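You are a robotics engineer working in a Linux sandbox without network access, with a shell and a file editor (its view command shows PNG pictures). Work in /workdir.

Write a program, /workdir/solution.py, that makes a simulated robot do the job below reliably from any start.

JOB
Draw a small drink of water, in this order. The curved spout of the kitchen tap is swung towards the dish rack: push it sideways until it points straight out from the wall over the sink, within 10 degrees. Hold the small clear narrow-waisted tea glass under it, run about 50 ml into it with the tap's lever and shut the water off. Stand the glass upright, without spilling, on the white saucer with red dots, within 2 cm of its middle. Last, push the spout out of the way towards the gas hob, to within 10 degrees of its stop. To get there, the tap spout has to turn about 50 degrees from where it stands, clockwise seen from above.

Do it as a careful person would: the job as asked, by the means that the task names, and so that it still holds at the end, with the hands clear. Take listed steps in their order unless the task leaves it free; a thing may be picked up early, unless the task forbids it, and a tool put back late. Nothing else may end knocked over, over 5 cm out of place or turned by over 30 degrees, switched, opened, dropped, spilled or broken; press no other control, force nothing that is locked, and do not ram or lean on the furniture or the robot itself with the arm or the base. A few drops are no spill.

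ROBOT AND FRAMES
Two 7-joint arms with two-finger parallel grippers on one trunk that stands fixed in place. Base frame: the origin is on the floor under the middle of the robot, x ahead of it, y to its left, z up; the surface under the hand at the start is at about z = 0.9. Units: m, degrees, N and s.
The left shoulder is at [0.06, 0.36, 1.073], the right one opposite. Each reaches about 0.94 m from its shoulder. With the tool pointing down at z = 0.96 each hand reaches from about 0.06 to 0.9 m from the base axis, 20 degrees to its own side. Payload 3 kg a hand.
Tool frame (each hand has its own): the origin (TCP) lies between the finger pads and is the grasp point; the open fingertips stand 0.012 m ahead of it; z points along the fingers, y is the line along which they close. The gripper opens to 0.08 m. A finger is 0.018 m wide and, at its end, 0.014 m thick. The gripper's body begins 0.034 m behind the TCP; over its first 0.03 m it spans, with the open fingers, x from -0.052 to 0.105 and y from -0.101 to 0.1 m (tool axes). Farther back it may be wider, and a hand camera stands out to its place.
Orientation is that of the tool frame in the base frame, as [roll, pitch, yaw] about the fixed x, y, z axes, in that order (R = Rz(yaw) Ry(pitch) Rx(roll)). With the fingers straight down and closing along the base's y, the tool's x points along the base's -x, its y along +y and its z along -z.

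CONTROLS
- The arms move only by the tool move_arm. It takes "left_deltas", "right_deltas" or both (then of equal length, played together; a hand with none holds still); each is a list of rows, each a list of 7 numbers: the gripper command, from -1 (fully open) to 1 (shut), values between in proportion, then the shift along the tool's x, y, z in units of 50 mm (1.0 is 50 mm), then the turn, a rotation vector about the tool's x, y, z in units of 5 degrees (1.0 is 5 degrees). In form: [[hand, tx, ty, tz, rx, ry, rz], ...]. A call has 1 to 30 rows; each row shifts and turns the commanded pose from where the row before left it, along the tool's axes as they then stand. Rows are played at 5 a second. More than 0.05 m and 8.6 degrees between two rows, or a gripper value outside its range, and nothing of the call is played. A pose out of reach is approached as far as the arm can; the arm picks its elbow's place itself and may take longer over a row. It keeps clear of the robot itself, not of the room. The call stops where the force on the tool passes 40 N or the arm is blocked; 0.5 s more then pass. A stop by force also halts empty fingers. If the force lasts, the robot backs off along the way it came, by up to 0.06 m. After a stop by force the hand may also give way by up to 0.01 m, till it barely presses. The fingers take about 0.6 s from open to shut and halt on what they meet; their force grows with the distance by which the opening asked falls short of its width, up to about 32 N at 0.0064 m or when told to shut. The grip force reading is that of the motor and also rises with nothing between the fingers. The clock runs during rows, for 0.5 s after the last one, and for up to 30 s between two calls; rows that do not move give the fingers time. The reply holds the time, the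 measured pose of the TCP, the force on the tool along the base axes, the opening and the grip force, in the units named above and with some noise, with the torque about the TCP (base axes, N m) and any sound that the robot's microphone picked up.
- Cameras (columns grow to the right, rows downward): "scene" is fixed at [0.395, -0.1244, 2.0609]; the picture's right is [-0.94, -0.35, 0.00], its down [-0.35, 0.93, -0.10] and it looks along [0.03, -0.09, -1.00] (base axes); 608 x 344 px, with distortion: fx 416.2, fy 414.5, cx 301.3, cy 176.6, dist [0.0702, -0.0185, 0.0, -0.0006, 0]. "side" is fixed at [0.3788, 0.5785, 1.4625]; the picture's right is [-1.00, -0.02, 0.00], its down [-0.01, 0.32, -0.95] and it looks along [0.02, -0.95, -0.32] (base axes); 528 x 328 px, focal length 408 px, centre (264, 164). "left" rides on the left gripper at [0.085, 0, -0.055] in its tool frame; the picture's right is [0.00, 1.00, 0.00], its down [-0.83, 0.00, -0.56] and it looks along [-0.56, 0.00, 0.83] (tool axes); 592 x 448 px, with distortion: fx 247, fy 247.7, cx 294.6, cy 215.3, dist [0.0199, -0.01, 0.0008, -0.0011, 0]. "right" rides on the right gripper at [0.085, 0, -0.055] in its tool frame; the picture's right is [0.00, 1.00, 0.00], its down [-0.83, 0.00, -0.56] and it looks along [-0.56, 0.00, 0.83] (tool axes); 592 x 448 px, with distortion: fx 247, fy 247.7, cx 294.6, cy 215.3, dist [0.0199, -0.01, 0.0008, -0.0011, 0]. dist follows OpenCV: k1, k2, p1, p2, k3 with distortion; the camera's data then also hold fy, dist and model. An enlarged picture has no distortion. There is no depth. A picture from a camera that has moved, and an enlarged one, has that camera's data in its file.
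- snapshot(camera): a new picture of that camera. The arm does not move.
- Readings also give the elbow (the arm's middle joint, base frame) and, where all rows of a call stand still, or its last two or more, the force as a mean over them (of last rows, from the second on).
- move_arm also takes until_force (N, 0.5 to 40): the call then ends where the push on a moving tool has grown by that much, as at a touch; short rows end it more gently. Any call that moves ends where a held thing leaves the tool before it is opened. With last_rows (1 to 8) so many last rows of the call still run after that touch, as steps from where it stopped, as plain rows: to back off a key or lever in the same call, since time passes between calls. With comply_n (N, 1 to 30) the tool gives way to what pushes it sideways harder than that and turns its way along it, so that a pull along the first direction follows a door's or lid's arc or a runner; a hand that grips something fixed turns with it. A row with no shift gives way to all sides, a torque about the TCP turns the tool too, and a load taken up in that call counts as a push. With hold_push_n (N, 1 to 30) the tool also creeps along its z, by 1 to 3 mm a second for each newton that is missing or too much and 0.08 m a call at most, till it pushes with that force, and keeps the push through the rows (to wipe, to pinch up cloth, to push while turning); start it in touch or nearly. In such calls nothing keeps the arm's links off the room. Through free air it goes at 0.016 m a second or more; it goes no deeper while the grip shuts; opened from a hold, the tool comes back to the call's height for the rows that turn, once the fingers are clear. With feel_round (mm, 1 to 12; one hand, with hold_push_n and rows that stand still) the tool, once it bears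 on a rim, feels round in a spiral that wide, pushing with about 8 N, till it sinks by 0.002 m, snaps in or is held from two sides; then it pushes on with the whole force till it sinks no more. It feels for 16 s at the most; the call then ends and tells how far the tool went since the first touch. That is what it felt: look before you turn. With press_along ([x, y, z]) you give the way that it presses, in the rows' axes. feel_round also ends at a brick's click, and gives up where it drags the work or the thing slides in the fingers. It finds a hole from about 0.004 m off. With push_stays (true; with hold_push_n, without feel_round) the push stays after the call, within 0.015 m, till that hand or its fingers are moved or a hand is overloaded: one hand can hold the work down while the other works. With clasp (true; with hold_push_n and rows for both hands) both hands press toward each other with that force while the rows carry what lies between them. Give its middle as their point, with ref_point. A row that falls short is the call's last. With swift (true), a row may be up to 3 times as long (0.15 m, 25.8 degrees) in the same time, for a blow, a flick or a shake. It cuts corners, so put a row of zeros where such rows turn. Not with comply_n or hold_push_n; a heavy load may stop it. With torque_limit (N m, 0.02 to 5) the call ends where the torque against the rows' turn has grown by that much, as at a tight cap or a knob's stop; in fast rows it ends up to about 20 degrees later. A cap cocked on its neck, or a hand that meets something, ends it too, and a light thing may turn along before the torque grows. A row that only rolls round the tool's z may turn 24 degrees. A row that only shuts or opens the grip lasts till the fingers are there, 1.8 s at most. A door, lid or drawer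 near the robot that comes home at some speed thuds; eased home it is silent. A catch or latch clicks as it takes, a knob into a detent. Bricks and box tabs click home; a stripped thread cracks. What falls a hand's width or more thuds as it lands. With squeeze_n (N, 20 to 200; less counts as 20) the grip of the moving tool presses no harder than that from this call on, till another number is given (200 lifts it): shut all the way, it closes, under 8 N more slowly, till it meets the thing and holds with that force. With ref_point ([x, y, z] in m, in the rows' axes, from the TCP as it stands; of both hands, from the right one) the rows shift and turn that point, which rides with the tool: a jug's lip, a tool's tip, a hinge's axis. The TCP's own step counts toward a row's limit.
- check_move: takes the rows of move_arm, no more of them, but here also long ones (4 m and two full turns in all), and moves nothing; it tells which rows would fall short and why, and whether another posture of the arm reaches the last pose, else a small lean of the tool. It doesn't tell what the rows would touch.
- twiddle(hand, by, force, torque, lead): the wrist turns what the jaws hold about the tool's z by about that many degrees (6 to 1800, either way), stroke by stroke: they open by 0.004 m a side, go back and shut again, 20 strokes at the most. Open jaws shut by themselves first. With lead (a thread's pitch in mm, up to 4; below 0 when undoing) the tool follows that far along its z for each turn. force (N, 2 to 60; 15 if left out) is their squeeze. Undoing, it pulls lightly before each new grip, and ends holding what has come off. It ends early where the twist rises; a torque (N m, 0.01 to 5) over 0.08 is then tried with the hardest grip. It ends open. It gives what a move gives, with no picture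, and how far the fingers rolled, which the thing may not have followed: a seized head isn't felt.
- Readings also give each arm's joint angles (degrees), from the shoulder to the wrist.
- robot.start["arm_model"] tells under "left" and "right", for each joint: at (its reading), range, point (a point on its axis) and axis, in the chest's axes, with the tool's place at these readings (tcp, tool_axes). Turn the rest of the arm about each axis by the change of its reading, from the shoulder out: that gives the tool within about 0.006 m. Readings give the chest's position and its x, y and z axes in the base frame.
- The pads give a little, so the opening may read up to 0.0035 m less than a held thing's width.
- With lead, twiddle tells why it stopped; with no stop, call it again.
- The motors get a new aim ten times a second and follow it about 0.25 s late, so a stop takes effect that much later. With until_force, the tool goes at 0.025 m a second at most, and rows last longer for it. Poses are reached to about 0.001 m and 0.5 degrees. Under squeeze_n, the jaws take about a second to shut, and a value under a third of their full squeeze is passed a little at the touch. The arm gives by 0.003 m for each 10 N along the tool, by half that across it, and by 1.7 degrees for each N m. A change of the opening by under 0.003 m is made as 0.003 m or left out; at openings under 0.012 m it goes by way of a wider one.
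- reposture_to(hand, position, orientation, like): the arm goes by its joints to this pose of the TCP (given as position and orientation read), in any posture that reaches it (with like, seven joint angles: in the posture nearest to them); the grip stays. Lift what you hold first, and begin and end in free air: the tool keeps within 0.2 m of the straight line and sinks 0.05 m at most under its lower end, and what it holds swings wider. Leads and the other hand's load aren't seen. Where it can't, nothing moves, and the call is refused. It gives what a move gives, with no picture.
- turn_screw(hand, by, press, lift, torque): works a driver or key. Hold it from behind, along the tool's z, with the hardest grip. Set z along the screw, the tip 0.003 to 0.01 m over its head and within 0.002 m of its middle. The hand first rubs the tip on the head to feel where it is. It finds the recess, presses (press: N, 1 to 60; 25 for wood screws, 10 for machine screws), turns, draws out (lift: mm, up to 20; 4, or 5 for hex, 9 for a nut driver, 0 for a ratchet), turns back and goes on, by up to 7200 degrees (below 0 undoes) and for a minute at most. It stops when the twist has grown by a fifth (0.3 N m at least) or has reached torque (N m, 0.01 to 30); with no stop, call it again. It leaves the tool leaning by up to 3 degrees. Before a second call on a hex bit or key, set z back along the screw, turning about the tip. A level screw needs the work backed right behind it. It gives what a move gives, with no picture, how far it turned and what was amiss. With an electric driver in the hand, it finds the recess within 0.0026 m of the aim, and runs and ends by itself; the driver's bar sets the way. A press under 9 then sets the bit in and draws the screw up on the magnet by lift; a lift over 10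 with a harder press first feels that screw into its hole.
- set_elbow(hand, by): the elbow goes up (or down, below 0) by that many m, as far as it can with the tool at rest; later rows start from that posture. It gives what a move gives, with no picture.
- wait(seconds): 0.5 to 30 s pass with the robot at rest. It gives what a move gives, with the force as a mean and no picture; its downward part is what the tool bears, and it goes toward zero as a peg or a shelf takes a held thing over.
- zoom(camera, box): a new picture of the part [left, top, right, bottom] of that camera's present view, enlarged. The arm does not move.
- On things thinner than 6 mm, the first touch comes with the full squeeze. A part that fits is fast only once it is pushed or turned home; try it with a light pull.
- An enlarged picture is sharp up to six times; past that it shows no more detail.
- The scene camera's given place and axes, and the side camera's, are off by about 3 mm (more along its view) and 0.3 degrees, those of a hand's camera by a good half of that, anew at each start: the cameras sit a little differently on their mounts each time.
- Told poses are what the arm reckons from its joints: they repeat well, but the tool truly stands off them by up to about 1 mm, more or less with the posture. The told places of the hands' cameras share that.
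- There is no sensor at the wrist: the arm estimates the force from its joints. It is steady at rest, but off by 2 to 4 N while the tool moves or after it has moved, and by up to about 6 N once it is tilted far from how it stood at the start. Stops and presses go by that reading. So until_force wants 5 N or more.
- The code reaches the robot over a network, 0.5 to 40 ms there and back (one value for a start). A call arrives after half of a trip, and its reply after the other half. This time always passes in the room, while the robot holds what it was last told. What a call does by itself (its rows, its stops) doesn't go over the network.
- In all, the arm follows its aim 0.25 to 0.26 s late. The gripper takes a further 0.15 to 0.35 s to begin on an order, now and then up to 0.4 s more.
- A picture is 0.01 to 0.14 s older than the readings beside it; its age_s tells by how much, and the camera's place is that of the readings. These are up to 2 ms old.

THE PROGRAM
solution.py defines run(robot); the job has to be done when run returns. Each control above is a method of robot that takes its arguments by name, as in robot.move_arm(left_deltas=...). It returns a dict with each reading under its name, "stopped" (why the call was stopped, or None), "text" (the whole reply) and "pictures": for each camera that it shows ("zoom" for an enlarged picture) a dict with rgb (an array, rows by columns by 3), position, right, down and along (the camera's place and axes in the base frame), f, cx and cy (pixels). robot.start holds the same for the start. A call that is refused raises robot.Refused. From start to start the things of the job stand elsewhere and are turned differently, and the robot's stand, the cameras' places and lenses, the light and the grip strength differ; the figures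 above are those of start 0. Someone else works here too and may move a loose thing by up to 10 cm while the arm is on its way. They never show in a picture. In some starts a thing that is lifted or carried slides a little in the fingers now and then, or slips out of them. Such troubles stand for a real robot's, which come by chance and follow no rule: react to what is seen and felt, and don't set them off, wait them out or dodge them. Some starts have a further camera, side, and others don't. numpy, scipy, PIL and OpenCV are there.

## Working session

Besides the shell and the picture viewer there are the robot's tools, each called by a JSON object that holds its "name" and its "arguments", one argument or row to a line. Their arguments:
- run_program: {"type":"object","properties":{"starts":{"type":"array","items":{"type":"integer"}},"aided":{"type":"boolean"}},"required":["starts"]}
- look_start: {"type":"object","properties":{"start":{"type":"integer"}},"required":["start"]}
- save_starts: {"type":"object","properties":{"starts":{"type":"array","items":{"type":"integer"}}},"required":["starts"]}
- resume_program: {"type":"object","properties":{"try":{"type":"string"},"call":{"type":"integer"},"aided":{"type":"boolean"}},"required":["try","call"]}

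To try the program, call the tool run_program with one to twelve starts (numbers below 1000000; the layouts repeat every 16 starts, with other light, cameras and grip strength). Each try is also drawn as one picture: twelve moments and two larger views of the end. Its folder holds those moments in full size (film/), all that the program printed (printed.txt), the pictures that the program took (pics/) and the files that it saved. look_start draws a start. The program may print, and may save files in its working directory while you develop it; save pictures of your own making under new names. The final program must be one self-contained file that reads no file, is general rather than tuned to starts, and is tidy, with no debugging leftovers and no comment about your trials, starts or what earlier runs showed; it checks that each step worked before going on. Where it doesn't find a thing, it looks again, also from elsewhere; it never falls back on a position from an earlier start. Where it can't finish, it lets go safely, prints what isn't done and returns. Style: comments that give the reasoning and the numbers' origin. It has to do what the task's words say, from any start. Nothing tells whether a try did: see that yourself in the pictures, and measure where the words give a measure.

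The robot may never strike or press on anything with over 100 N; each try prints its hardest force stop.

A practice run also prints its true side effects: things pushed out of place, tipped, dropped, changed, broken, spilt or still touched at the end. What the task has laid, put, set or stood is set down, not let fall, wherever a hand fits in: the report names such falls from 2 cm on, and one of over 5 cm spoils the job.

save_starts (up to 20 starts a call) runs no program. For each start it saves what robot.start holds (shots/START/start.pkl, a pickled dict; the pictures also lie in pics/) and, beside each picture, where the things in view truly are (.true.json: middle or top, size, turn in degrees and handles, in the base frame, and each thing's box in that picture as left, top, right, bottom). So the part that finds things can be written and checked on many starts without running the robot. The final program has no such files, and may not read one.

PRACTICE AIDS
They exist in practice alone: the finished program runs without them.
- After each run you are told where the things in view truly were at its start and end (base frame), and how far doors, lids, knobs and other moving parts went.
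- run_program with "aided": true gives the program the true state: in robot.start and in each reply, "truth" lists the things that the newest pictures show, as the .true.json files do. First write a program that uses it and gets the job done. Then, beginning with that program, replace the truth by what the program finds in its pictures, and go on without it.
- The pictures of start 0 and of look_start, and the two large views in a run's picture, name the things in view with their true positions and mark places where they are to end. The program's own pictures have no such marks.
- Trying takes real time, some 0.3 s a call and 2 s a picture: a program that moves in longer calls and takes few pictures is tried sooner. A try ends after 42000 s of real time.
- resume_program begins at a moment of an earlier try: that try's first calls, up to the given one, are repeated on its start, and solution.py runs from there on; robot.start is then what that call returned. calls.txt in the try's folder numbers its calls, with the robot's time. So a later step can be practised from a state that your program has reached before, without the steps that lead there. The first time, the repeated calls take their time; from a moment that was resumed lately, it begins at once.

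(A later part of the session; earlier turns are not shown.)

```bash
cd /workdir && wc -l src/*.py && cat src/a_head.py src/b_arm.py
```

```text
   69 src/a_head.py
  178 src/b_arm.py
  212 src/c_motion.py
  250 src/d_sight.py
   75 src/dbg.py
  502 src/e_job.py
 1286 total
"""Draw 50 ml of water at the kitchen tap and serve it on the saucer.

The tap's lever is on the right, beyond the left arm's reach, and so are the glass and the saucer.
So the right hand swings the spout, fetches the glass by its rim and passes it to the left hand,
which holds it by the waist under the spout while the right works the lever. Then the right takes
it back, stands it on the saucer and swings the spout away.

Everything is found with the hand cameras. Lengths are in m and angles in degrees.
"""
import cv2
import numpy as np
from scipy.optimize import least_squares
from scipy.spatial import KDTree
from scipy.spatial.transform import Rotation
from scipy.stats import theilslopes

UP = np.array([0.0, 0.0, 1.0])
OPEN = 0.08

# The kitchen's fittings, measured in pictures. Its frame has the origin on the floor under the
# spout's pivot, x towards the wall and y towards the hob. Where it lies is found anew each time.
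COUNTER_Z, FRONT_X = 0.9, -0.5
SINK_XY, SINK_R, SINK_Z = np.array([-0.2355, -0.029]), 0.183, 0.891  # its visible, rounded edge
FURNITURE = np.array([  # boxes: x from, x to, y from, y to, z from, z to
    [-2.00, -0.50, -2.000, -0.385, 0.000, 0.900],    # side counter
    [0.070, 0.500, -2.000, 2.000, 0.000, 3.000],     # back wall
    [-0.26, 0.100, -2.000, -0.084, 1.385, 3.000],    # wall cupboard, with handles
    [-2.00, 0.100, -2.000, -0.640, 1.385, 3.000],    # side cupboards
    [-2.00, 0.100, -2.000, -0.800, 0.900, 1.385],    # side shelf
    [-0.22, 0.060, -0.800, -0.370, 0.900, 1.025],    # dish rack
    [-0.20, -0.08, -0.530, -0.390, 0.900, 1.110],    # its spoons
    [-0.41, -0.25, -0.830, -0.670, 0.900, 1.020],    # bowls
    [-0.75, -0.50, -0.850, -0.650, 0.900, 1.030],    # tall glasses
    [-0.165, -0.075, -0.345, -0.255, 0.900, 1.000],  # jar
    [-0.03, 0.060, -0.300, -0.100, 0.900, 0.955],    # caddy
    [-0.03, 0.045, -0.185, -0.125, 0.900, 1.075],    # soap pump
    [-0.07, 0.050, 0.200, 0.320, 0.900, 1.150],      # flower pot
    [-0.47, -0.29, 0.220, 0.440, 0.900, 0.955],      # cloth
    [-0.50, 0.050, 0.440, 2.000, 0.900, 0.980],      # hob
    [-0.50, 0.050, 0.520, 2.000, 0.900, 1.150],      # its pots
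    [-0.25, 0.100, 0.520, 2.000, 1.150, 3.000],      # the open window sash above them
    [-0.50, 0.100, 0.780, 2.000, 1.150, 3.000],
])
WORKTOP = np.array([-0.60, -0.18, -0.65, -0.15, 0.900, 0.990])  # where glass and saucer may be
SLEEVE = np.array([(0.177, 1.065), (0.167, 1.125)])  # the spout's mint sleeve: reach and z of its ends
SLEEVE_R, OUTLET_REACH, OUTLET_Z = 0.014, 0.183, 1.047
SPOUT_STOP = -35                       # on the hob's side; 0 is straight out
LEVER_HINGE = (-0.012, -0.066, 0.960)  # the lever lifts about y
LEVER_GRIP = (-0.085, -0.073, 0.972)   # 14 mm in from its tip

# The glass's outline (heights over its foot, and radii): foot, belly, waist and gilt rim.
GLASS_HEIGHTS, GLASS_RADII = (0.0, 0.022, 0.050, 0.086), (0.0178, 0.0238, 0.0187, 0.0262)
WAIST_H, RIM_H, RIM_R, GLASS_WALL = GLASS_HEIGHTS[2], GLASS_HEIGHTS[3], GLASS_RADII[3], 0.002
EMPTY_LEVEL, DRINK_ML = 0.011, 50  # the water starts on top of the thick foot
GAUGE = 0.85  # measured by volume, the glass holds this share of what its outline suggests
LEVELS = np.arange(0.008, 0.072, 0.0005)  # the heights at which the water is looked for
DOTS_R, DOTS_Z, SAUCER_R = 0.0412, 0.912, 0.05  # the saucer's ring of dots, and its edge


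class Failed(Exception):
    """A step can't be done; the text says why."""


class NoWay(Failed):
    """No posture gets there clear of the room; nothing has moved."""


class Dropped(Failed):
    """The glass has left the hand."""


# ---------------------------------------------------------------- geometry

def turn(axis, degrees):
    return Rotation.from_rotvec(np.radians(degrees) * np.asarray(axis, float)).as_matrix()


def angle_between(a, b):
    return np.degrees(Rotation.from_matrix(a.T @ b).magnitude())


def blend(a, b, shares):
    """Poses on the straight way from pose a to pose b."""
    spin = Rotation.from_matrix(a[1].T @ b[1]).as_rotvec()
    return [(a[0] + s * (b[0] - a[0]), a[1] @ Rotation.from_rotvec(s * spin).as_matrix())
            for s in shares]


def backed(pose, distance):
    """The pose drawn back along the fingers."""
    return pose[0] - distance * pose[1][:, 2], pose[1]


def raised(pose, height):
    return pose[0] + height * UP, pose[1]


class Kitchen:
    """The kitchen's frame in the base frame, and what stands in the arms' way."""

    def __init__(self, tap_xy, yaw):
        self.origin = np.array([*tap_xy, 0.0])
        self.axes = turn(UP, yaw)
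        self.spout_angle = None

    def at(self, x, y, z):
        return self.origin + self.axes @ [x, y, z]

    def local(self, points):
        return (points - self.origin) @ self.axes

    def tool(self, heading, dip):
        """Tool axes with the fingers along a heading (0: to the wall, 90: to the hob), dipping
        below the level; they close level, and the camera is on the lower side."""
        return (self.axes @ turn(UP, heading) @ turn([0, 1, 0], dip - 90)
                @ np.diag([-1.0, 1.0, -1.0]))

    def on_spout(self, angle, reach, z):
        """A point in the spout's plane; angle 0 is straight out, the rack's side is positive."""
        a = np.radians(angle)
        return self.at(-reach * np.cos(a), -reach * np.sin(a), z)

    def tap_balls(self):
        """The tap as balls: column, half-round arch, sleeve and lever."""
        line = [(0.0, z) for z in np.arange(0.92, 1.11, 0.02)]
        line += [(0.084 * (1 - np.cos(a)), 1.115 + 0.084 * np.sin(a)) for a in np.linspace(0, 3, 14)]
        line += [(0.170, 1.11), (0.174, 1.09), (0.177, 1.07), (0.180, 1.055)]
        points = [self.on_spout(self.spout_angle, *p) for p in line]
        points += [self.at(-0.012 - 0.088 * s, -0.066 - 0.008 * s, 0.96 + 0.014 * s)
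                   for s in np.linspace(0, 1, 6)]
        return np.array(points), np.r_[[0.026] * 3, [0.013] * (len(line) - 7), [0.017] * 4, [0.007] * 6]

    def clearance(self, points, radii, working):
        """Free space round each ball (..., 3) to the furniture."""
        p = self.local(points)
        free = np.full(p.shape[:-1], np.inf)
        for box in FURNITURE if working else [*FURNITURE, WORKTOP]:
            outside = p - np.clip(p, box[::2], box[1::2])
            free = np.minimum(free, np.einsum("...i,...i", outside, outside))
        free = np.sqrt(free)
        # The counter is open over the sink and ends at its front edge.
        past_edge = np.maximum(SINK_R - np.linalg.norm(p[..., :2] - SINK_XY, axis=-1), FRONT_X - p[..., 0])
        free = np.minimum(free, np.hypot(np.maximum(past_edge, 0), np.maximum(p[..., 2] - COUNTER_Z, 0)))
        return free - radii


def gaps(points, radii, others, other_radii):
    """Free space round each ball (..., M, 3) to the nearest of some other balls (..., K, 3)."""
    squares = ((points ** 2).sum(-1)[..., None] + (others ** 2).sum(-1)[..., None, :]
               - 2 * points @ np.swapaxes(others, -1, -2))
    return (np.sqrt(np.maximum(squares, 0)) - other_radii).min(-1) - radii


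class Chain:
    """One arm's kinematics, from robot.start, for many postures at once (rows of q, radians)."""

    # The hand as balls (x, y, z, radius in the tool frame): the open fingers, the body (0.2 wide,
    # from 0.034 behind the TCP), its corners, the camera, the block opposite it and the last link.
    HAND = np.array([(0, y, z, 0.013) for y in (-0.047, 0.047) for z in (0.0, -0.02)]
                    + [(0, y, z, r) for y in np.linspace(-0.078, 0.078, 5)
                       for z, r in ((-0.056, 0.024), (-0.08, 0.028))]
                    + [(x, y, -0.09, 0.018) for x in (-0.015, 0.015) for y in (-0.087, 0.087)]
                    + [(0.085, 0, -0.055, 0.025), (0.06, 0, -0.09, 0.02), (-0.037, 0, -0.058, 0.018)]
                    + [(0, 0, -0.125, 0.05)] + [(0, 0, z, 0.046) for z in (-0.16, -0.2, -0.24)])
    FINGERS = 4
    # Links, wrist first: 5 + 7 balls of wrist and forearm, 2 of the elbow, 9 from there down.
    RADII = np.r_[HAND[:, 3], [0.05] * 5, [0.04] * 3, [0.06] * 4, [0.065] * 2, [0.06] * 4,
                  [0.065] * 2, [0.075] * 3]
    MOVING = len(RADII) - 5

    def __init__(self, start, side):
        model = start["arm_model"][side]
        chest, chest_axes = np.array(start["chest position"]), np.array(start["chest axes"])
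        self.q0 = np.radians(model["at"])
        self.low, self.high = np.radians(model["range"]).T
        self.points = chest + np.array(model["point"]) @ chest_axes
        axes = np.array(model["axis"]) @ chest_axes
        self.axes = axes / np.linalg.norm(axes, axis=1, keepdims=True)
        self.cross = np.cross(np.eye(3), self.axes[:, None, :])
        self.tcp = chest + np.array(model["tcp"]) @ chest_axes
        self.tool = Rotation.from_matrix((np.array(model["tool_axes"]) @ chest_axes).T).as_matrix()

    def forward(self, q):
        """TCP, tool axes, and each joint's point and axis."""
        rot, shift = np.tile(np.eye(3), (len(q), 1, 1)), np.zeros((len(q), 3))
        points, axes = [], []
        for point, axis, cross, angle in zip(self.points, self.axes, self.cross, (q - self.q0).T):
            points.append(rot @ point + shift)
            axes.append(rot @ axis)
            angle = angle[:, None, None]
            rot = rot @ (np.eye(3) + np.sin(angle) * cross + (1 - np.cos(angle)) * (cross @ cross))
            shift = points[-1] - rot @ point
        return rot @ self.tcp + shift, rot @ self.tool, np.stack(points, 1), np.stack(axes, 1)

    def step(self, q, place, rot):
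        """The least joint motion towards a pose, which is how the robot follows rows too.
        Returns the new postures and the error before the step (0.3 m count as a radian)."""
        tcp, tool, points, axes = self.forward(q)
        error = np.c_[place - tcp, 0.3 * Rotation.from_matrix(rot @ tool.transpose(0, 2, 1)).as_rotvec()]
        jac_t = np.concatenate([np.cross(axes, tcp[:, None] - points), 0.3 * axes], 2)
        normal = jac_t.transpose(0, 2, 1) @ jac_t + 2e-5 * np.eye(6)
        change = (jac_t @ np.linalg.solve(normal, error[..., None]))[..., 0]
        change /= np.maximum(1, np.abs(change).max(1, keepdims=True) / 0.4)
        return np.clip(q + change, self.low, self.high), np.linalg.norm(error, axis=1)

    def postures(self, pose, near):
        """Postures that reach a pose: one near the given one, the others with the elbow all round."""
        rng = np.random.default_rng(0)
        middle = (self.low + self.high) / 2
        q = np.vstack([near, near + rng.normal(0, 0.35, (40, 7)),
                       middle + (self.high - self.low) * rng.uniform(-0.35, 0.35, (80, 7))])
        for _ in range(25):
            q, error = self.step(q, *pose)
        q = q[error < 1e-3]
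        return q[np.sort(np.unique(np.round(q / 0.15), axis=0, return_index=True)[1])]

    def follow(self, q, way):
        """The postures (steps, N, 7) through which rows along a way lead, and the worst miss."""
        trace, miss = [q], np.zeros(len(q))
        for a, b in zip(way, way[1:]):
            count = int(max(np.linalg.norm(b[0] - a[0]) / 0.02, angle_between(a[1], b[1]) / 4)) + 1
            for pose in blend(a, b, np.arange(1, count + 1) / count):
                for _ in range(3):
                    q, error = self.step(q, *pose)
                trace.append(q)
                miss = np.maximum(miss, error)
        return np.array(trace), miss

    def balls(self, q):
        """Ball middles that cover the arm; the links' sizes are those of this make of arm."""
        tcp, tool, points, axes = self.forward(q)
        shoulder, upper, elbow, wrist = (points[:, i] for i in (1, 2, 3, 4))
        back = axes[:, 4] * np.sign((axes[:, 4] * (elbow - wrist)).sum(1, keepdims=True))
        links = [wrist + s * axes[:, 5] for s in (-0.04, 0, 0.04, 0.085)]
        links += [(wrist + tcp - 0.207 * tool[:, :, 2]) / 2]
        links += [wrist + 0.075 * axes[:, 5] + s * back for s in (0.07, 0.13, 0.19)]
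        links += [wrist + s * back for s in (0.2, 0.26, 0.32, 0.38)]
        links += [elbow + s * axes[:, 3] for s in (-0.055, 0.055)]
        links += [shoulder + s * (upper - shoulder) for s in (1, 0.8, 0.55, 0.3)]
        links += [shoulder + s * axes[:, 1] for s in (-0.06, 0.06)]
        links += [shoulder - s * UP for s in (0.1, 0.2, 0.3)]
        hand = tcp[:, None] + self.HAND[:, :3] @ tool.transpose(0, 2, 1)
        return np.concatenate([hand, np.stack(links, 1)], 1)

    def margin(self, q):
        """Degrees to the nearest joint limit."""
        return np.degrees(np.minimum(q - self.low, self.high - q).min(-1))
```

```bash
cd /workdir && cat src/c_motion.py src/dbg.py
```

```text
# ---------------------------------------------------------------- moving

class Arm:
    """One arm: its readings, its rows, and the choice of postures that keep clear."""

    def __init__(self, body, side):
        self.body, self.side = body, side
        self.chain = Chain(body.robot.start, side)
        self.opening = min(self.read("grip_width"), OPEN)
        self.aim = self.pose
        self.trail = []  # the postures of the last travel
        self.has_glass = False

    def read(self, name):
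        return self.body.latest[f"{self.side}_{name}"]

    @property
    def pose(self):
        return (np.array(self.read("position"), float),
                Rotation.from_euler("xyz", self.read("orientation"), degrees=True).as_matrix())

    @property
    def q(self):
        return np.radians(self.read("joint angles"))

    def play(self, poses, **options):
        """One row to each pose. Rows count from the commanded pose, so that is tracked here."""
        grip = float(np.clip(1 - 2 * self.opening / OPEN, -1, 1))
        for first in range(0, len(poses), 30):
            rows = []
            for place, rot in poses[first:first + 30]:
                spin = Rotation.from_matrix(self.aim[1].T @ rot).as_rotvec()
                rows.append([grip, *(self.aim[1].T @ (place - self.aim[0]) / 0.05).tolist(),
                             *(np.degrees(spin) / 5).tolist()])
                self.aim = place, rot
            reply = self.body.call("move_arm", **{self.side + "_deltas": rows}, **options)
            if reply["stopped"]:
                self.aim = self.pose
                return reply["stopped"]
        return None

    def glide(self, *way, speed=0.2, spin=35, **options):
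        """Go straight from pose to pose, easing in and out of each leg; the top speeds are in
        m/s and degrees/s. Returns why the arm was stopped, or None."""
        poses, last = [], self.aim
        for pose in way:
            seconds = max(np.linalg.norm(pose[0] - last[0]) / speed, angle_between(last[1], pose[1]) / spin)
            count = int(seconds * np.pi / 2 * 5) + 1
            poses += blend(last, pose, (1 - np.cos(np.pi * np.arange(1, count + 1) / count)) / 2)
            last = pose
        return self.play(poses, **options)

    def move(self, *way, **options):
        """Glide through free air, and check that the tool got there."""
        stopped = self.glide(*way, **options)
        miss = np.linalg.norm(self.pose[0] - way[-1][0])
        if stopped or miss > 0.008 or angle_between(self.pose[1], way[-1][1]) > 3:
            self.aim = self.pose
            raise Failed(f"the {self.side} arm fell short ({stopped or 'out of reach'})")

    def grip(self, opening, **options):
        self.opening, self.has_glass = opening, False
        self.play([self.aim] * 2, **options)
        return self.read("grip_width")

    def room(self, q, work=None):
        """The free space round each ball of the arm in each posture. At any work the fingers may touch
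        things and the hand may go down among them. "spout" leaves out the tap, which turns along,
        and "handover" the other hand, which is met closer than the balls can tell."""
        chain, kitchen = self.chain, self.body.kitchen
        balls = chain.balls(q.reshape(-1, 7))
        part = slice(chain.FINGERS if work else 0, chain.MOVING)
        hand = slice(0, len(chain.HAND) + 5)
        other = self.body.right if self is self.body.left else self.body.left
        theirs = slice(hand.stop if work == "handover" else 0, None)
        free = [kitchen.clearance(balls[:, part], chain.RADII[part], bool(work)),
                gaps(balls[:, part], chain.RADII[part],
                     other.chain.balls(other.q[None])[0, theirs], chain.RADII[theirs]),
                gaps(balls[:, hand], chain.RADII[hand], balls[:, -9:], chain.RADII[-9:])]
        if work != "spout":
            free.append(gaps(balls[:, part], chain.RADII[part], *kitchen.tap_balls()))
        return np.hstack(free).reshape(*q.shape[:-1], -1)

    def clearance(self, q, work=None):
        return self.room(q, work).min(-1)

    def rate(self, q, way, work):
        """How good each posture is to follow a way from: its worst clearance, or its worst joint
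        margin with 6 degrees worth 1 cm. More than 3 cm and 18 degrees count for little."""
        trace, miss = self.chain.follow(q, way)
        margin = self.chain.margin(trace).min(0) / 600
        worst = np.minimum(self.clearance(trace, work).min(0), margin)
        score = np.minimum(worst, 0.03) + 0.1 * np.minimum(margin, 0.06)
        return np.where((miss < 0.002) & (worst > 0.003), score, -1)

    def choose(self, ways, work="reach"):
        """The best of some ways that rows can follow from the present posture; None if none is."""
        scores = [self.rate(self.q[None], [self.aim, *way], work)[0] - 0.0002 * rank
                  for rank, way in enumerate(ways)]
        return ways[np.argmax(scores)] if max(scores) > 0 else None

    def route(self, goal):
        """Joint stations from here to a posture: straight if that is clear, else by a detour."""
        here = self.q
        # Each ball is to keep 2.5 cm, or nearly as much room as it has at its tighter end.
        wanted = np.minimum(self.room(np.array([here, goal])).min(0) - 0.003, 0.025)
        shares = np.linspace(0, 1, 16)[:, None, None]

        def lack(via):
            legs = np.vstack([here + shares * (via - here), via + shares * (goal - via)])
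            return np.maximum(wanted - self.room(legs), 0).max(2).sum(0)

        middle, spread = (here + goal) / 2, np.full(7, 0.4)
        if lack(middle[None])[0] == 0:
            return [goal]
        # Draw stations at random, and draw again round the best of them.
        rng, best, best_cost = np.random.default_rng(0), None, np.inf
        for attempt in range(8):
            via = np.clip(rng.normal(middle, spread, (50, 7)), self.chain.low + 0.1, self.chain.high - 0.1)
            short = lack(via)
            cost = np.linalg.norm(via - here, axis=1) + np.linalg.norm(via - goal, axis=1) + 30 * short
            clear_cost = np.where(short == 0, cost, np.inf)
            if clear_cost.min() < best_cost:
                best, best_cost = via[clear_cost.argmin()], clear_cost.min()
            if best is not None and attempt >= 2:
                return [best, goal]
            elite = via[np.argsort(cost)[:8]]
            middle, spread = elite.mean(0), elite.std(0) + 0.05
        return None

    def travel(self, ways, work="reach"):
        """Go by the joints to the start of the best of some ways, in the posture from which rows
        follow it best, and return that way. Rows alone would let the elbow drift into the room."""
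        if self.clearance(self.q) < 0.012:
            self.draw_back()
        options = []
        for rank, way in enumerate(ways):
            q = self.chain.postures(way[0], self.q)
            if len(q):
                score = self.rate(q, way, work)
                price = 0.003 * np.linalg.norm(q - self.q, axis=1) + 0.0002 * rank
                good = (score > 0) & (self.clearance(q) > 0.003)
                options += [(s, goal, way) for s, goal in zip((score - price)[good], q[good])]
        options.sort(key=lambda option: -option[0])
        for attempt in range(3):
            for _, goal, way in options[:8]:
                stations = self.route(goal)
                if stations:
                    self.trail = [self.q, *stations]
                    for station in stations:
                        self.swing(station)
                    self.move(way[0])
                    return way
            if not (options and self.draw_back()):
                break
        raise NoWay(f"the {self.side} arm finds no clear way")

    def retrace(self):
        """Go back through the postures of the last travel, as far as the way is still clear."""
        for goal in reversed(self.trail):
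            for station in self.route(goal) or []:
                self.swing(station)

    def draw_back(self):
        """Joint moves swing the hand wide, so from a tight place rows first take it away from the
        wall, on a way that brings it no closer to anything near. Returns whether there was one."""
        (place, rot), axes = self.aim, self.body.kitchen.axes
        for shift in ((-0.1, 0, 0.07), (-0.1, -0.05, 0.07), (-0.1, 0.05, 0.07), (-0.08, 0, 0), (0, 0, 0.07)):
            goal = place + axes @ shift, rot
            trace, miss = self.chain.follow(self.q[None], [self.aim, goal])
            room = self.room(trace[:, 0])
            if miss[0] < 0.002 and (room > np.minimum(room[0] - 0.002, 0.012)).all():
                self.move(goal)
                return True
        return False

    def swing(self, goal):
        """A joint move, in stages of 45 degrees at most so that it stays on the checked line."""
        here = self.q
        count = int(np.abs(goal - here).max() / np.radians(45)) + 1
        for q in here + np.arange(1, count + 1)[:, None] / count * (goal - here):
            place, rot = (part[0] for part in self.chain.forward(q[None])[:2])
            reply = self.body.call(
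                "reposture_to", hand=self.side, position=place.tolist(), like=np.degrees(q).tolist(),
                orientation=Rotation.from_matrix(rot).as_euler("xyz", degrees=True).tolist())
            self.aim = self.pose
            if reply["stopped"]:
                raise Failed(f"the {self.side} arm was stopped ({reply['stopped']})")


class Body:
    """The robot with its newest readings."""

    def __init__(self, robot):
        self.robot, self.latest = robot, robot.start
        self.kitchen = None
        self.left, self.right = Arm(self, "left"), Arm(self, "right")

    def call(self, name, **arguments):
        reply = getattr(self.robot, name)(**arguments)
        if "left_position" in reply:
            self.latest = reply
        for arm in (self.left, self.right):
            if arm.has_glass and arm.read("grip_width") < 0.03:
                arm.has_glass, arm.aim = False, arm.pose
                raise Dropped("the glass slipped out of the fingers")
        return reply

    def look(self, arm):
        return Picture(self.call("snapshot", camera=arm.side)["pictures"][arm.side])


np.set_printoptions(precision=4,suppress=True,linewidth=170)
_call=Body.call
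_say=print
def print(*a):
    with open('log.txt','a') as f: _say(*a,file=f)
    if a and str(a[0]).startswith(('Trouble','Not done','  MOVED','STOP')): _say(*a)
TRUTH={}; NOW=[0]; PHASE=['']
def _logged(self,name,**a):
    r=_call(self,name,**a)
    self.n=getattr(self,'n',0)+1; NOW[0]=r.get('t',NOW[0])
    if self.n==1:
        for t in self.robot.start.get('truth',[]): TRUTH[t['name']]=t
    for t in r.get('truth',[]):
        o=TRUTH.get(t['name'])
        if o and t['name'] not in('tea glass','tap spout','kitchen tap lever','serving spoon','yoghurt tub','blue patterned glass') and np.linalg.norm(np.array(o['centre'])-t['centre'])>0.004: print('  MOVED',t['name'],o['centre'],t['centre'])
        TRUTH[t['name']]=t
    g=[t for t in r.get('truth',[]) if t['name']=='tea glass']
    if g and 'left_position' in r:
        c=np.array(g[0]['centre']); hold=[x for x in (self.left,self.right) if x.has_glass and x.opening==0]
        now=(hold[0].side,hold[0].pose[1].T@(c-hold[0].pose[0])) if hold else ('free',c)
        last=getattr(self,'rel',None)
        if last and last[0]==now[0] and np.linalg.norm(last[1]-now[1])>0.004: print('  MOVED #%d'%self.n,PHASE[0],now[0],np.round((now[1]-last[1])*1000),'tilt',g[0]['tilt'])
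        self.rel=now
    if name in('move_arm','reposture_to'):
        h=a.get('hand') or ('left' if 'left_deltas' in a else 'right')
        extra=[l for l in r['text'].split('\n') if l and not l.startswith(('left_','right_','chest','t:','stops so','left joints','right joints','stopped'))]
        g=[t for t in r.get('truth',[]) if t['name']=='tea glass']
        print('#%d'%self.n,r['t'],name[:4],h[0],r[h+'_position'],'F',r[h+'_ft_force'],'w',r[h+'_grip_width'],r[h+'_finger_force'],'q',[round(x) for x in r[h+'_joint angles']],('dq %.1f'%np.abs(np.array(a['like'])-r[h+'_joint angles']).max()) if 'like' in a else '',(g[0]['centre'],g[0]['tilt']) if g else '',r['stopped'] or '',extra or '')
        if r['stopped'] and 'as much as was asked' not in r['stopped'] or extra: print('STOP #%d'%self.n,r['stopped'],extra)
    return r
Body.call=_logged
def tr(name):
    for k,t in TRUTH.items():
        if name in k: return t
    return {}
def _wrap(name,show):
    f=globals()[name]
    def g(*a,**k):
        r=f(*a,**k); t=show(r,a)
        if not isinstance(t,str): print('  ',name,str(t).replace('array','').replace('np.float64',''),'%.2f'%getattr(globals()[name],'score',0))
        return r
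    globals()[name]=g
def _e(v,name,dz=0):
    if v is None: return None
    t=tr(name)
    return (np.round(v,4),'err',np.round((v-t['centre']-[0,0,dz])*1000,1)) if t else np.round(v,4)
_wrap('fit_rim',lambda r,a:r and (_e(r[0],'tea glass',0.0425),'tilt %.1f'%np.degrees(np.arccos(r[1][2])),tr('tea glass').get('tilt')))
_wrap('find_saucer',lambda r,a:_e(r,'saucer',-0.008))
_wrap('find_spout',lambda r,a:(r,tr('spout').get('now')))
_wrap('rising_level',lambda r,a:(NOW[0],r and float(round(r,4)),r and float(round(millilitres(r),1)),tr('lever').get('now')))
_wrap('find_rim',lambda r,a:_e(r,'tea glass',0.0425) if a[2]<0.02 or a[2]>0.2 else '')
_wrap('find_sink',lambda r,a:r)
_wrap('find_yaw',lambda r,a:r)
for _n in ('find_kitchen','park_left','swing_spout','pick_glass','pass_to_left','fill_glass','pass_to_right','serve','touch_down','release','hover_over_saucer','clear_spout','shut_water'):
    def _mk(n):
        f=getattr(Job,n)
        def g(self,*a,**k):
            print('==',n); PHASE[0]=n; return f(self,*a,**k)
        setattr(Job,n,g)
    _mk(_n)
import json as _json
_init=Picture.__init__
def _pinit(self,data):
    _init(self,data); self.key=[list(map(float,data['position'])),data.get('age_s')]; self.sum=int(np.asarray(data['rgb']).sum())
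Picture.__init__=_pinit
def _rec(name):
    f=globals()[name]
    def g(p,*a):
        with open('sight.jsonl','a') as o:
            o.write(_json.dumps(dict(f=name,key=p.key,sum=p.sum,place=p.place.tolist(),args=[np.asarray(x).tolist() for x in a],t=NOW[0],glass=tr('tea glass'),saucer=tr('saucer'),lever=tr('lever').get('now')))+'\n')
        r=f(p,*a); return r
    globals()[name]=g
for _n in ('find_rim','fit_rim','find_saucer','unroll_glass'): _rec(_n)
```

```bash
cd /workdir && cat src/e_job.py
```

```text
# ---------------------------------------------------------------- the job

class Lever:
    """The tap's lever, gripped by an arm while it is shut."""

    def __init__(self, arm, kitchen):
        self.arm, self.shut = arm, arm.pose
        self.hinge, self.axis = kitchen.at(*LEVER_HINGE), kitchen.axes[:, 1]
        self.asked = 0.0

    def angle(self):
        spoke = np.cross(self.axis, self.shut[0] - self.hinge)
        return np.degrees((self.arm.pose[0] - self.shut[0]) @ spoke / (spoke @ spoke))

    def turn(self, angle, delay=0.0):
        """Go round the hinge in rows of 8 degrees at most, after a delay in s."""
        swings = [turn(self.axis, a) for a in np.linspace(self.asked, angle, int(abs(angle - self.asked) / 8) + 2)]
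        poses = [(self.hinge + swing @ (self.shut[0] - self.hinge), swing @ self.shut[1]) for swing in swings]
        self.asked = angle
        self.arm.play(poses[:1] * max(round(5 * delay), 0) + poses[1:])

    def lift(self, angle):
        """The arm gives under a stiff lever, so ask for more till it is really there."""
        for attempt in range(4):
            self.turn(self.asked + angle - self.angle())
            if self.angle() > angle - 1:
                return


class Job:
    # The hands meet over the sink, 0.12 m in front of the spout, low enough to go on under it.
    MEETING = (-0.305, -0.05, 0.95 + RIM_H)
    LEFT_TOOL = (-95, 10)  # from the hob's side; its camera hangs in the sink, under the glass
    RIGHT_HEADING = 85     # facing the left hand
    RIM_GRIP = 0.008       # the right hand's TCP under the rim
    SPACING = 0.029        # between the two TCPs: half a finger, a fingertip and 5 mm to spare
    SQUEEZE = 30
    LOOKOUTS = ((-0.45, -0.40), (-0.36, -0.36), (-0.54, -0.48), (-0.40, -0.52), (-0.46, -0.22))

    def __init__(self, robot):
        self.body = Body(robot)
        self.left, self.right = self.body.left, self.body.right
        self.kitchen = None
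        self.holder = None  # the arm that holds the glass
        self.held = None    # the rim's middle and the glass's axis, in that arm's tool frame
        self.saucer = None
        self.first_place = None  # where the glass stood, which is free now
        self.filled = False
        # The cameras sit a few millimetres off their told places; the rim shows by how much.
        self.height_error = None       # of the right camera
        self.left_error = np.zeros(3)  # of the left camera against the right one

    # ------------------------------------------------------------ finding

    def find_kitchen(self):
        """Find the sink and the spout; if they aren't in view, turn the right hand to look round."""
        pictures = [Picture(self.body.robot.start["pictures"][side]) for side in ("left", "right")]
        place, rot = self.right.pose
        for yaw in (35, -35, None):
            sink, kitchen_yaw = find_sink(pictures), find_yaw(pictures)
            if sink is not None and kitchen_yaw is not None:
                kitchen = Kitchen(sink - turn(UP, kitchen_yaw)[:2, :2] @ SINK_XY, kitchen_yaw)
                # The sleeve shows on its circle only if the frame is right, so this checks both.
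                angles = [a for a in (find_spout(p, kitchen) for p in pictures) if a is not None]
                if angles:
                    kitchen.spout_angle = np.median(angles)
                    self.kitchen = self.body.kitchen = kitchen
                    return
            if yaw is not None:
                back = place - [0.08, 0, 0]  # the wall cupboard may be close ahead
                self.right.move((back, rot), (back, turn(UP, yaw) @ rot))
                pictures += [self.body.look(self.right), self.body.look(self.left)]
        raise Failed("the sink and the tap are not to be seen")

    def see_spout(self):
        """Measure the spout's angle from where the right hand is, or else from above the sink."""
        kitchen = self.kitchen
        angle = find_spout(self.body.look(self.right), kitchen)
        if angle is None:
            self.right.travel([[(kitchen.at(-0.38, y, 1.2), kitchen.tool(0, 70))] for y in (-0.1, -0.2)])
            angle = find_spout(self.body.look(self.right), kitchen)
        if angle is None:
            raise Failed("the spout is not to be seen")
        kitchen.spout_angle = angle
        return angle

    def survey(self, find, z, name, first=0):
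        """Look over the worktop from one place after another till find sees its thing."""
        kitchen = self.kitchen
        for x, y in np.roll(self.LOOKOUTS, -first, axis=0):
            try:
                self.right.travel([[(kitchen.at(x, y, 1.19), kitchen.tool(heading, 90))]
                                   for heading in (0, 20, -20)])
            except NoWay:
                continue
            found = find(self.body.look(self.right), kitchen.at(-0.42, -0.42, z), 0.32)
            if found is not None:
                return found
        raise Failed(f"{name} is not to be seen")

    def see_glass(self, near, within=0.03):
        """The rim's middle and the glass's axis, seen from close by; or None."""
        picture = self.body.look(self.right)
        picture.place -= (self.height_error or 0) * UP
        rim = find_rim(picture, near, within)
        guesses = [near, near - 0.015 * UP]  # what slides in the fingers sinks
        return fit_rim(picture, guesses if rim is None else [rim, *guesses])

    def see_saucer(self):
        """Look for the saucer round its last place, and note where it is. Returns the success."""
        seen = find_saucer(self.body.look(self.right), self.saucer, 0.15)
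        if seen is not None:
            self.saucer = seen
        return seen is not None

    # ------------------------------------------------------------ the glass in a hand

    def note_glass(self, rim, axis):
        place, rot = self.holder.pose
        self.held = rot.T @ (rim - place), rot.T @ axis

    def glass(self):
        place, rot = self.holder.pose
        return place + rot @ self.held[0], rot @ self.held[1]

    def holding_at(self, rim, heading):
        """The holder's pose that has the glass upright with its rim at a point."""
        offset, axis = self.held
        nominal = self.kitchen.tool(heading, 90 if self.holder is self.right else 0)
        rot = Rotation.align_vectors([UP, nominal[:, 1]], [axis, [0, 1, 0]], [np.inf, 1])[0].as_matrix()
        return rim - rot @ offset, rot

    def rim_grip(self, rim, heading, dip):
        return rim - self.RIM_GRIP * UP, self.kitchen.tool(heading, dip)

    def check_hold(self):
        """See how the glass sits in the hand now, for it may have slid."""
        seen = self.see_glass(self.glass()[0])
        if seen is not None:
            self.note_glass(*seen)

    def close_on_glass(self, arm):
        """Shut a hand on the glass, which is 0.037 to 0.054 wide; open it again if it isn't there."""
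        arm.has_glass = 0.033 < arm.grip(0, squeeze_n=self.SQUEEZE) < 0.058
        if not arm.has_glass:
            arm.grip(OPEN)
        return arm.has_glass

    def take_by_rim(self, rim, way):
        """From above the glass, go down round its rim and grip. The rim is looked at anew before
        each stage, in case the glass was moved. Returns the rim as last seen, and the success."""
        right, rot = self.right, way[0][1]
        right.grip(OPEN)
        for height in (0.03, 0.0, None):  # at 0.03 the fingertips are just above the rim
            seen = self.see_glass(rim, 0.12 if height else 0.03)
            if seen is None or np.linalg.norm(seen[0] - rim) > (0.02 if height else 0.006):
                break
            rim, axis = seen
            if height == 0 and self.height_error is None:
                # This is the first close look, and the glass still stands on the counter.
                self.height_error = np.clip(rim[2] - COUNTER_Z - RIM_H, -0.008, 0.008)
                rim = rim - self.height_error * UP
            if height is None:
                if self.close_on_glass(right):
                    self.holder = right
                    self.note_glass(rim, axis)
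                    return rim, True
            else:
                place = rim - self.RIM_GRIP * UP
                if self.holder is self.left:
                    place[2] = max(place[2], self.left.pose[0][2] + self.SPACING)
                if right.glide((place + height * UP, rot), speed=0.05, until_force=12):
                    break
        right.move((np.r_[right.aim[0][:2], way[0][0][2]], rot), speed=0.08)
        return None if seen is None else seen[0], False

    # ------------------------------------------------------------ steps

    def park_left(self):
        kitchen = self.kitchen
        self.left.travel([[(kitchen.at(x, 0.27, 1.14), kitchen.tool(heading, 30))]
                          for x in (-0.32, -0.38) for heading in (-95, -70)])

    def swing_spout(self, goal):
        """Cage the sleeve between the open fingers and walk it round the pivot, so that one
        finger pushes it sideways. The hand dips, to keep its body under the arch."""
        kitchen, right = self.kitchen, self.right
        for attempt in range(4):
            start = kitchen.spout_angle
            if abs(start - goal) < 3:
                return
            # Jaws 0.05 apart leave the sleeve 0.011 of play, which is 3.7 degrees at its reach.
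            end = goal + np.sign(goal - start) * 3.7
            shares = np.linspace(0, 1, int(abs(end - start) / 2.5) + 2)
            angles = np.r_[start + shares * (end - start), goal]
            ways = []
            for skew, dip in ((25, 28), (10, 28), (25, 38), (10, 38), (35, 38)):
                # Left of the sink the hand stays turned to the right shoulder, by that skew.
                arc = [(kitchen.on_spout(a, 0.171, 1.11),
                        kitchen.tool(a + skew * np.clip(1 - a / 50, 0, 1), dip)) for a in angles]
                ways.append([backed(arc[0], 0.06), *arc, backed(arc[-1], 0.07)])
            right.grip(0.05)
            way = right.travel(ways, "spout")
            if abs(self.see_spout() - start) > 2.5 or np.linalg.norm(right.aim[0] - way[0][0]) > 0.001:
                continue
            if not right.glide(way[1], speed=0.06, until_force=15):
                right.play(way[2:-1])
            right.move(backed(right.aim, 0.07), speed=0.1)
            self.see_spout()
        if abs(kitchen.spout_angle - goal) > 6:
            raise Failed(f"the spout stands {kitchen.spout_angle - goal:.0f} degrees off")

    def pick_glass(self, rim=None):
        """Take the glass from where it stands, in a posture that can also bring it to the left."""
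        for attempt in range(5):
            if rim is None:
                rim = self.survey(find_rim, COUNTER_Z + RIM_H, "the glass", first=attempt // 2)
            ways = []
            for dip in (80, 74):
                for heading in (30, 0, 60, 90, -30, 120, 150):
                    grip = self.rim_grip(rim, heading, dip)
                    ways.append([raised(grip, 0.07), grip, raised(grip, 0.05),
                                 self.rim_grip(self.kitchen.at(*self.MEETING), self.RIGHT_HEADING, dip)])
            rim, taken = self.take_by_rim(rim, self.right.travel(ways))
            if taken:
                self.first_place = np.r_[rim[:2], COUNTER_Z]
                self.right.move(raised(self.right.aim, 0.05), speed=0.06)
                self.check_hold()
                return
        raise Failed("the glass can't be gripped")

    def pass_to_left(self):
        kitchen, left, right = self.kitchen, self.left, self.right
        meeting, rot = kitchen.at(*self.MEETING), kitchen.tool(*self.LEFT_TOOL)
        right.move(self.holding_at(meeting, self.RIGHT_HEADING), speed=0.12)
        self.check_hold()
        right.move(self.holding_at(meeting, self.RIGHT_HEADING), speed=0.05)
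        waist = (meeting - (RIM_H - WAIST_H) * UP, rot)
        left.grip(OPEN)
        left.travel([[backed(waist, 0.1), waist, (self.under_spout() - (RIM_H - WAIST_H) * UP, rot)]], "handover")
        for attempt in range(3):
            self.check_hold()
            rim, axis = self.glass()
            depth = max(RIM_H - WAIST_H, rim[2] - right.pose[0][2] + self.SPACING) + 0.002 * attempt
            waist = (rim - depth * axis, rot)
            left.move(backed(waist, 0.04), speed=0.08)  # any closer, the hand hides the rim
            seen = find_rim(self.body.look(left), rim, 0.012)
            if seen is not None:
                self.left_error = seen - rim
            if not left.glide(waist, speed=0.03, until_force=10) and self.close_on_glass(left):
                break
            left.move(backed(left.aim, 0.05), speed=0.05)
        else:
            raise Failed("the left hand can't grip the glass")
        self.holder = left
        self.note_glass(rim, axis)
        right.grip(OPEN)
        right.move(raised(right.aim, 0.06), speed=0.08)
        self.check_hold()
        right.move((right.aim[0] + kitchen.axes @ [-0.03, -0.05, 0.03], right.aim[1]))

    def under_spout(self):
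        """The rim's place for filling: 25 mm under the outlet, too close for splashes."""
        return self.kitchen.on_spout(self.kitchen.spout_angle, OUTLET_REACH, OUTLET_Z - 0.025)

    def carry_left(self, rim):
        """The left hand takes the glass there over the sink; it changes height clear of the spout."""
        left = self.left
        place, rot = self.holding_at(rim, self.LEFT_TOOL[0])
        corner = np.r_[left.aim[0][:2], place[2]] if place[2] < left.aim[0][2] else np.r_[place[:2], left.aim[0][2]]
        left.move((corner, rot), (place, rot), speed=0.06)

    def hold_under_spout(self):
        """The level is read against the glass's place in the hand, so the right hand watches from
        0.11 m off whether it has slid on the way. From there the eye is good to 4 mm and 3 degrees."""
        rim, ways = self.under_spout(), []
        for heading in (50, 65, 35):
            ahead = self.kitchen.tool(heading, 0)[:, 2]
            ways.append([(rim - 0.11 * ahead + 0.12 * UP, self.kitchen.tool(heading, 55))])
        self.right.travel(ways)
        for attempt in range(3):
            self.carry_left(rim)
            (known, known_axis), seen = self.glass(), self.see_glass(rim)
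            if seen is None or (np.linalg.norm(seen[0] - known) < 0.006
                                and seen[1] @ known_axis > np.cos(np.radians(5))):
                return
            self.note_glass(*seen)

    def fill_glass(self):
        kitchen, right = self.kitchen, self.right
        self.hold_under_spout()
        # The hand comes from above and the rack's side, clear of the glass and the soap pump.
        pinch = (kitchen.at(*LEVER_GRIP), turn(kitchen.axes[:, 0], 30) @ kitchen.tool(0, 70))
        right.grip(0.04)
        right.travel([[backed(pinch, 0.06), pinch]])
        try:
            right.move(pinch, speed=0.05)
            # The tool gives way while the jaws shut, so that it centres itself on the rod.
            if not 0.009 < right.grip(0, squeeze_n=self.SQUEEZE, comply_n=5) < 0.02:
                raise Failed("the lever is not between the fingers")
            right.aim = right.pose
            lever = Lever(right, kitchen)
            try:
                self.run_water(lever)
            finally:
                self.shut_water(lever)
        finally:
            right.grip(0.04)
            right.move(backed(right.aim, 0.06), speed=0.08)
            right.retrace()

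    def view_water(self):
        rim, axis = self.glass()
        return unroll_glass(self.body.look(self.left), rim + self.left_error, axis)

    def run_water(self, lever):
        """Lift the lever to a trickle and watch the level. Half a newton of water is lost in the
        joints' friction, so it can't be weighed."""
        # The tap begins to run at about 2 degrees and gains some 2 ml/s with each further one.
        # Even if the water went unseen, 3 s at each of these angles wouldn't fill the glass.
        for angle in (4.5, 6, 7.5):
            lever.lift(angle)
            before, times, amounts = self.view_water(), [], []
            for second in range(40):
                now = self.body.call("wait", seconds=0.5)["t"]
                after = self.view_water()
                level, before = rising_level(before, after), after
                if level is not None:
                    times.append(now)
                    amounts.append(millilitres(level))
                if len(amounts) < 3:
                    if second > len(amounts):
                        break
                    continue
                # A line through the readings by medians isn't misled by a splash.
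                flow, offset = theilslopes(amounts, times, method="joint")[:2]
                missing = DRINK_ML - (offset + flow * now)
                if missing < 2 * max(flow, 0):
                    # Hold on for what is missing; shutting takes 0.5 s from the call.
                    lever.turn(-1, delay=missing / max(flow, 0.1) - 0.5)
                    self.filled = True
                    return
                if len(amounts) >= 6 and flow < 1.2:
                    break
        raise Failed("no water is seen to rise in the glass")

    def shut_water(self, lever):
        """Press the lever home, a little further each time, till it is there and the water rests."""
        for angle in (-1, -2, -3.5, -5, -8):
            lever.turn(angle)
            if lever.angle() < 0.6:
                self.body.call("wait", seconds=1)
                before = self.view_water()
                self.body.call("wait", seconds=0.5)
                if rising_level(before, self.view_water()) is None:
                    return
        raise Failed("the water still seems to run")

    def pass_to_right(self):
        kitchen, left, right = self.kitchen, self.left, self.right
        self.saucer = self.survey(find_saucer, DOTS_Z, "the saucer")
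        rim = kitchen.at(*self.MEETING)
        self.carry_left(rim)
        for attempt in range(3):
            ways = []
            for dip in (80, 74):
                grip = self.rim_grip(rim, self.RIGHT_HEADING, dip)
                for heading in (60, 30, 90, 0, 120):
                    served = self.rim_grip(self.saucer + (RIM_H + 0.005) * UP, heading, dip)
                    ways.append([raised(grip, 0.06), grip, raised(served, 0.045), served])
            seen, taken = self.take_by_rim(rim, right.travel(ways, "handover"))
            if taken:
                left.grip(OPEN)
                left.move(backed(left.aim, 0.1), speed=0.08)
                self.check_hold()
                return
            rim = rim if seen is None else seen
        raise Failed("the right hand can't take the glass back")

    def carry_over(self, spot, height):
        """Carry the glass upright by rows till its foot is that high over a spot on the counter."""
        rim = spot + RIM_H * UP
        way = self.right.choose([[self.holding_at(rim + h * UP, heading) for h in (height, 0.005)]
                                 for heading in (60, 30, 90, 0, 120, -30, 150)])
        if way is None:
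            raise NoWay("the right arm finds no clear way with the glass")
        self.right.move(way[0], speed=0.1, spin=25)
        self.check_hold()

    def touch_down(self):
        """Lower the glass till it stands: the last 15 mm at 8 mm/s, so that the stop is gentle."""
        arm = self.holder
        height = self.glass()[0][2] - RIM_H - COUNTER_Z
        arm.glide(raised(arm.aim, 0.02 - height), speed=0.04, until_force=8)
        height = self.glass()[0][2] - RIM_H - COUNTER_Z
        arm.play([raised(arm.aim, -h) for h in np.arange(0.0016, height + 0.008, 0.0016)], until_force=6)

    def release(self):
        """Open the hand round the standing glass and draw it away; returns the rim's place."""
        arm, rim = self.holder, self.glass()[0]
        arm.grip(OPEN)
        self.holder = None
        arm.move(raised(arm.aim, 0.06) if arm is self.right else backed(arm.aim, 0.07), speed=0.06)
        return rim

    def hover_over_saucer(self):
        """Bring the glass over the saucer, which may have been moved since it was last seen."""
        for shift in ((0, 0), (-0.04, -0.08), (-0.08, 0.02), (0.05, -0.07), (0, 0.08)):
            try:
                self.carry_over(self.saucer + self.kitchen.axes[:, :2] @ shift, 0.05)
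            except NoWay:
                continue
            if self.see_saucer():
                break
        else:
            raise Failed("the saucer is not to be seen")
        for attempt in range(3):
            if self.off_saucer(self.glass()[0]) < 0.002:
                return
            self.carry_over(self.saucer, 0.04)
            self.see_saucer()

    def off_saucer(self, rim):
        return np.linalg.norm((rim - self.saucer)[:2])

    def serve(self):
        """Stand the glass on the saucer. 12 mm off the middle leave room for the eye's error."""
        for attempt in range(5):
            self.hover_over_saucer()
            self.touch_down()
            if not self.see_saucer() and attempt == 0 or self.off_saucer(self.glass()[0]) > 0.01:
                self.right.move(raised(self.right.aim, 0.045), speed=0.05)
                continue
            seen = self.see_glass(self.release(), 0.06)
            if seen is None or seen[1][2] < np.cos(np.radians(15)):
                raise Failed("the glass doesn't stand upright")
            if self.see_saucer() and self.off_saucer(seen[0]) < 0.012:
                return
            self.pick_glass(seen[0])
        raise Failed("the glass doesn't come to stand in the saucer's middle")

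    def centre_spout(self):
        self.park_left()
        self.swing_spout(0)

    def clear_spout(self):
        self.park_left()
        self.swing_spout(SPOUT_STOP + 4)

    def draw_drink(self):
        """Fetch, fill and serve the glass. If it slips out and still stands, take it up again."""
        for attempt in range(3):
            try:
                self.pick_glass()
                if not self.filled:
                    self.pass_to_left()
                    self.fill_glass()
                    self.pass_to_right()
                self.serve()
                return
            except Dropped as trouble:
                print(f"Trouble: {trouble}; looking for it.")
                self.release()
                self.park_left()
        raise Failed("the glass keeps slipping out")

    def let_go(self):
        """After a failure: stand a glass that is still held on the counter, and open the hands."""
        kitchen, left, right = self.kitchen, self.left, self.right
        if self.holder is right:
            left.grip(OPEN)
            right.glide(raised(right.aim, 0.03), speed=0.05, until_force=12)
            self.carry_over(self.first_place, 0.04)
        elif self.holder is left:
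            # Just past the sink's edge, so that the camera still hangs in the sink.
            right.grip(OPEN)
            right.travel([[(kitchen.at(-0.45, -0.45, 1.19), kitchen.tool(0, 90))]], "handover")
            self.carry_left(kitchen.at(*self.MEETING))
            self.carry_left(kitchen.at(-0.3, -0.235, COUNTER_Z + RIM_H + 0.03))
        if self.holder:
            self.touch_down()
            self.release()


def run(robot):
    job = Job(robot)
    steps = [("find the tap", job.find_kitchen),
             ("swing the spout over the sink", job.centre_spout),
             ("fill the glass and stand it on the saucer", job.draw_drink),
             ("push the spout towards the hob", job.clear_spout)]
    for index, (_, step) in enumerate(steps):
        try:
            step()
        except (Failed, robot.Refused) as trouble:
            print(f"Not done: {'; '.join(name for name, _ in steps[index:])}. Reason: {trouble}.")
            break
    try:
        job.let_go()
    except (Failed, robot.Refused) as trouble:
        print(f"The glass is still in the hand, as it would fall if let go: {trouble}.")
```

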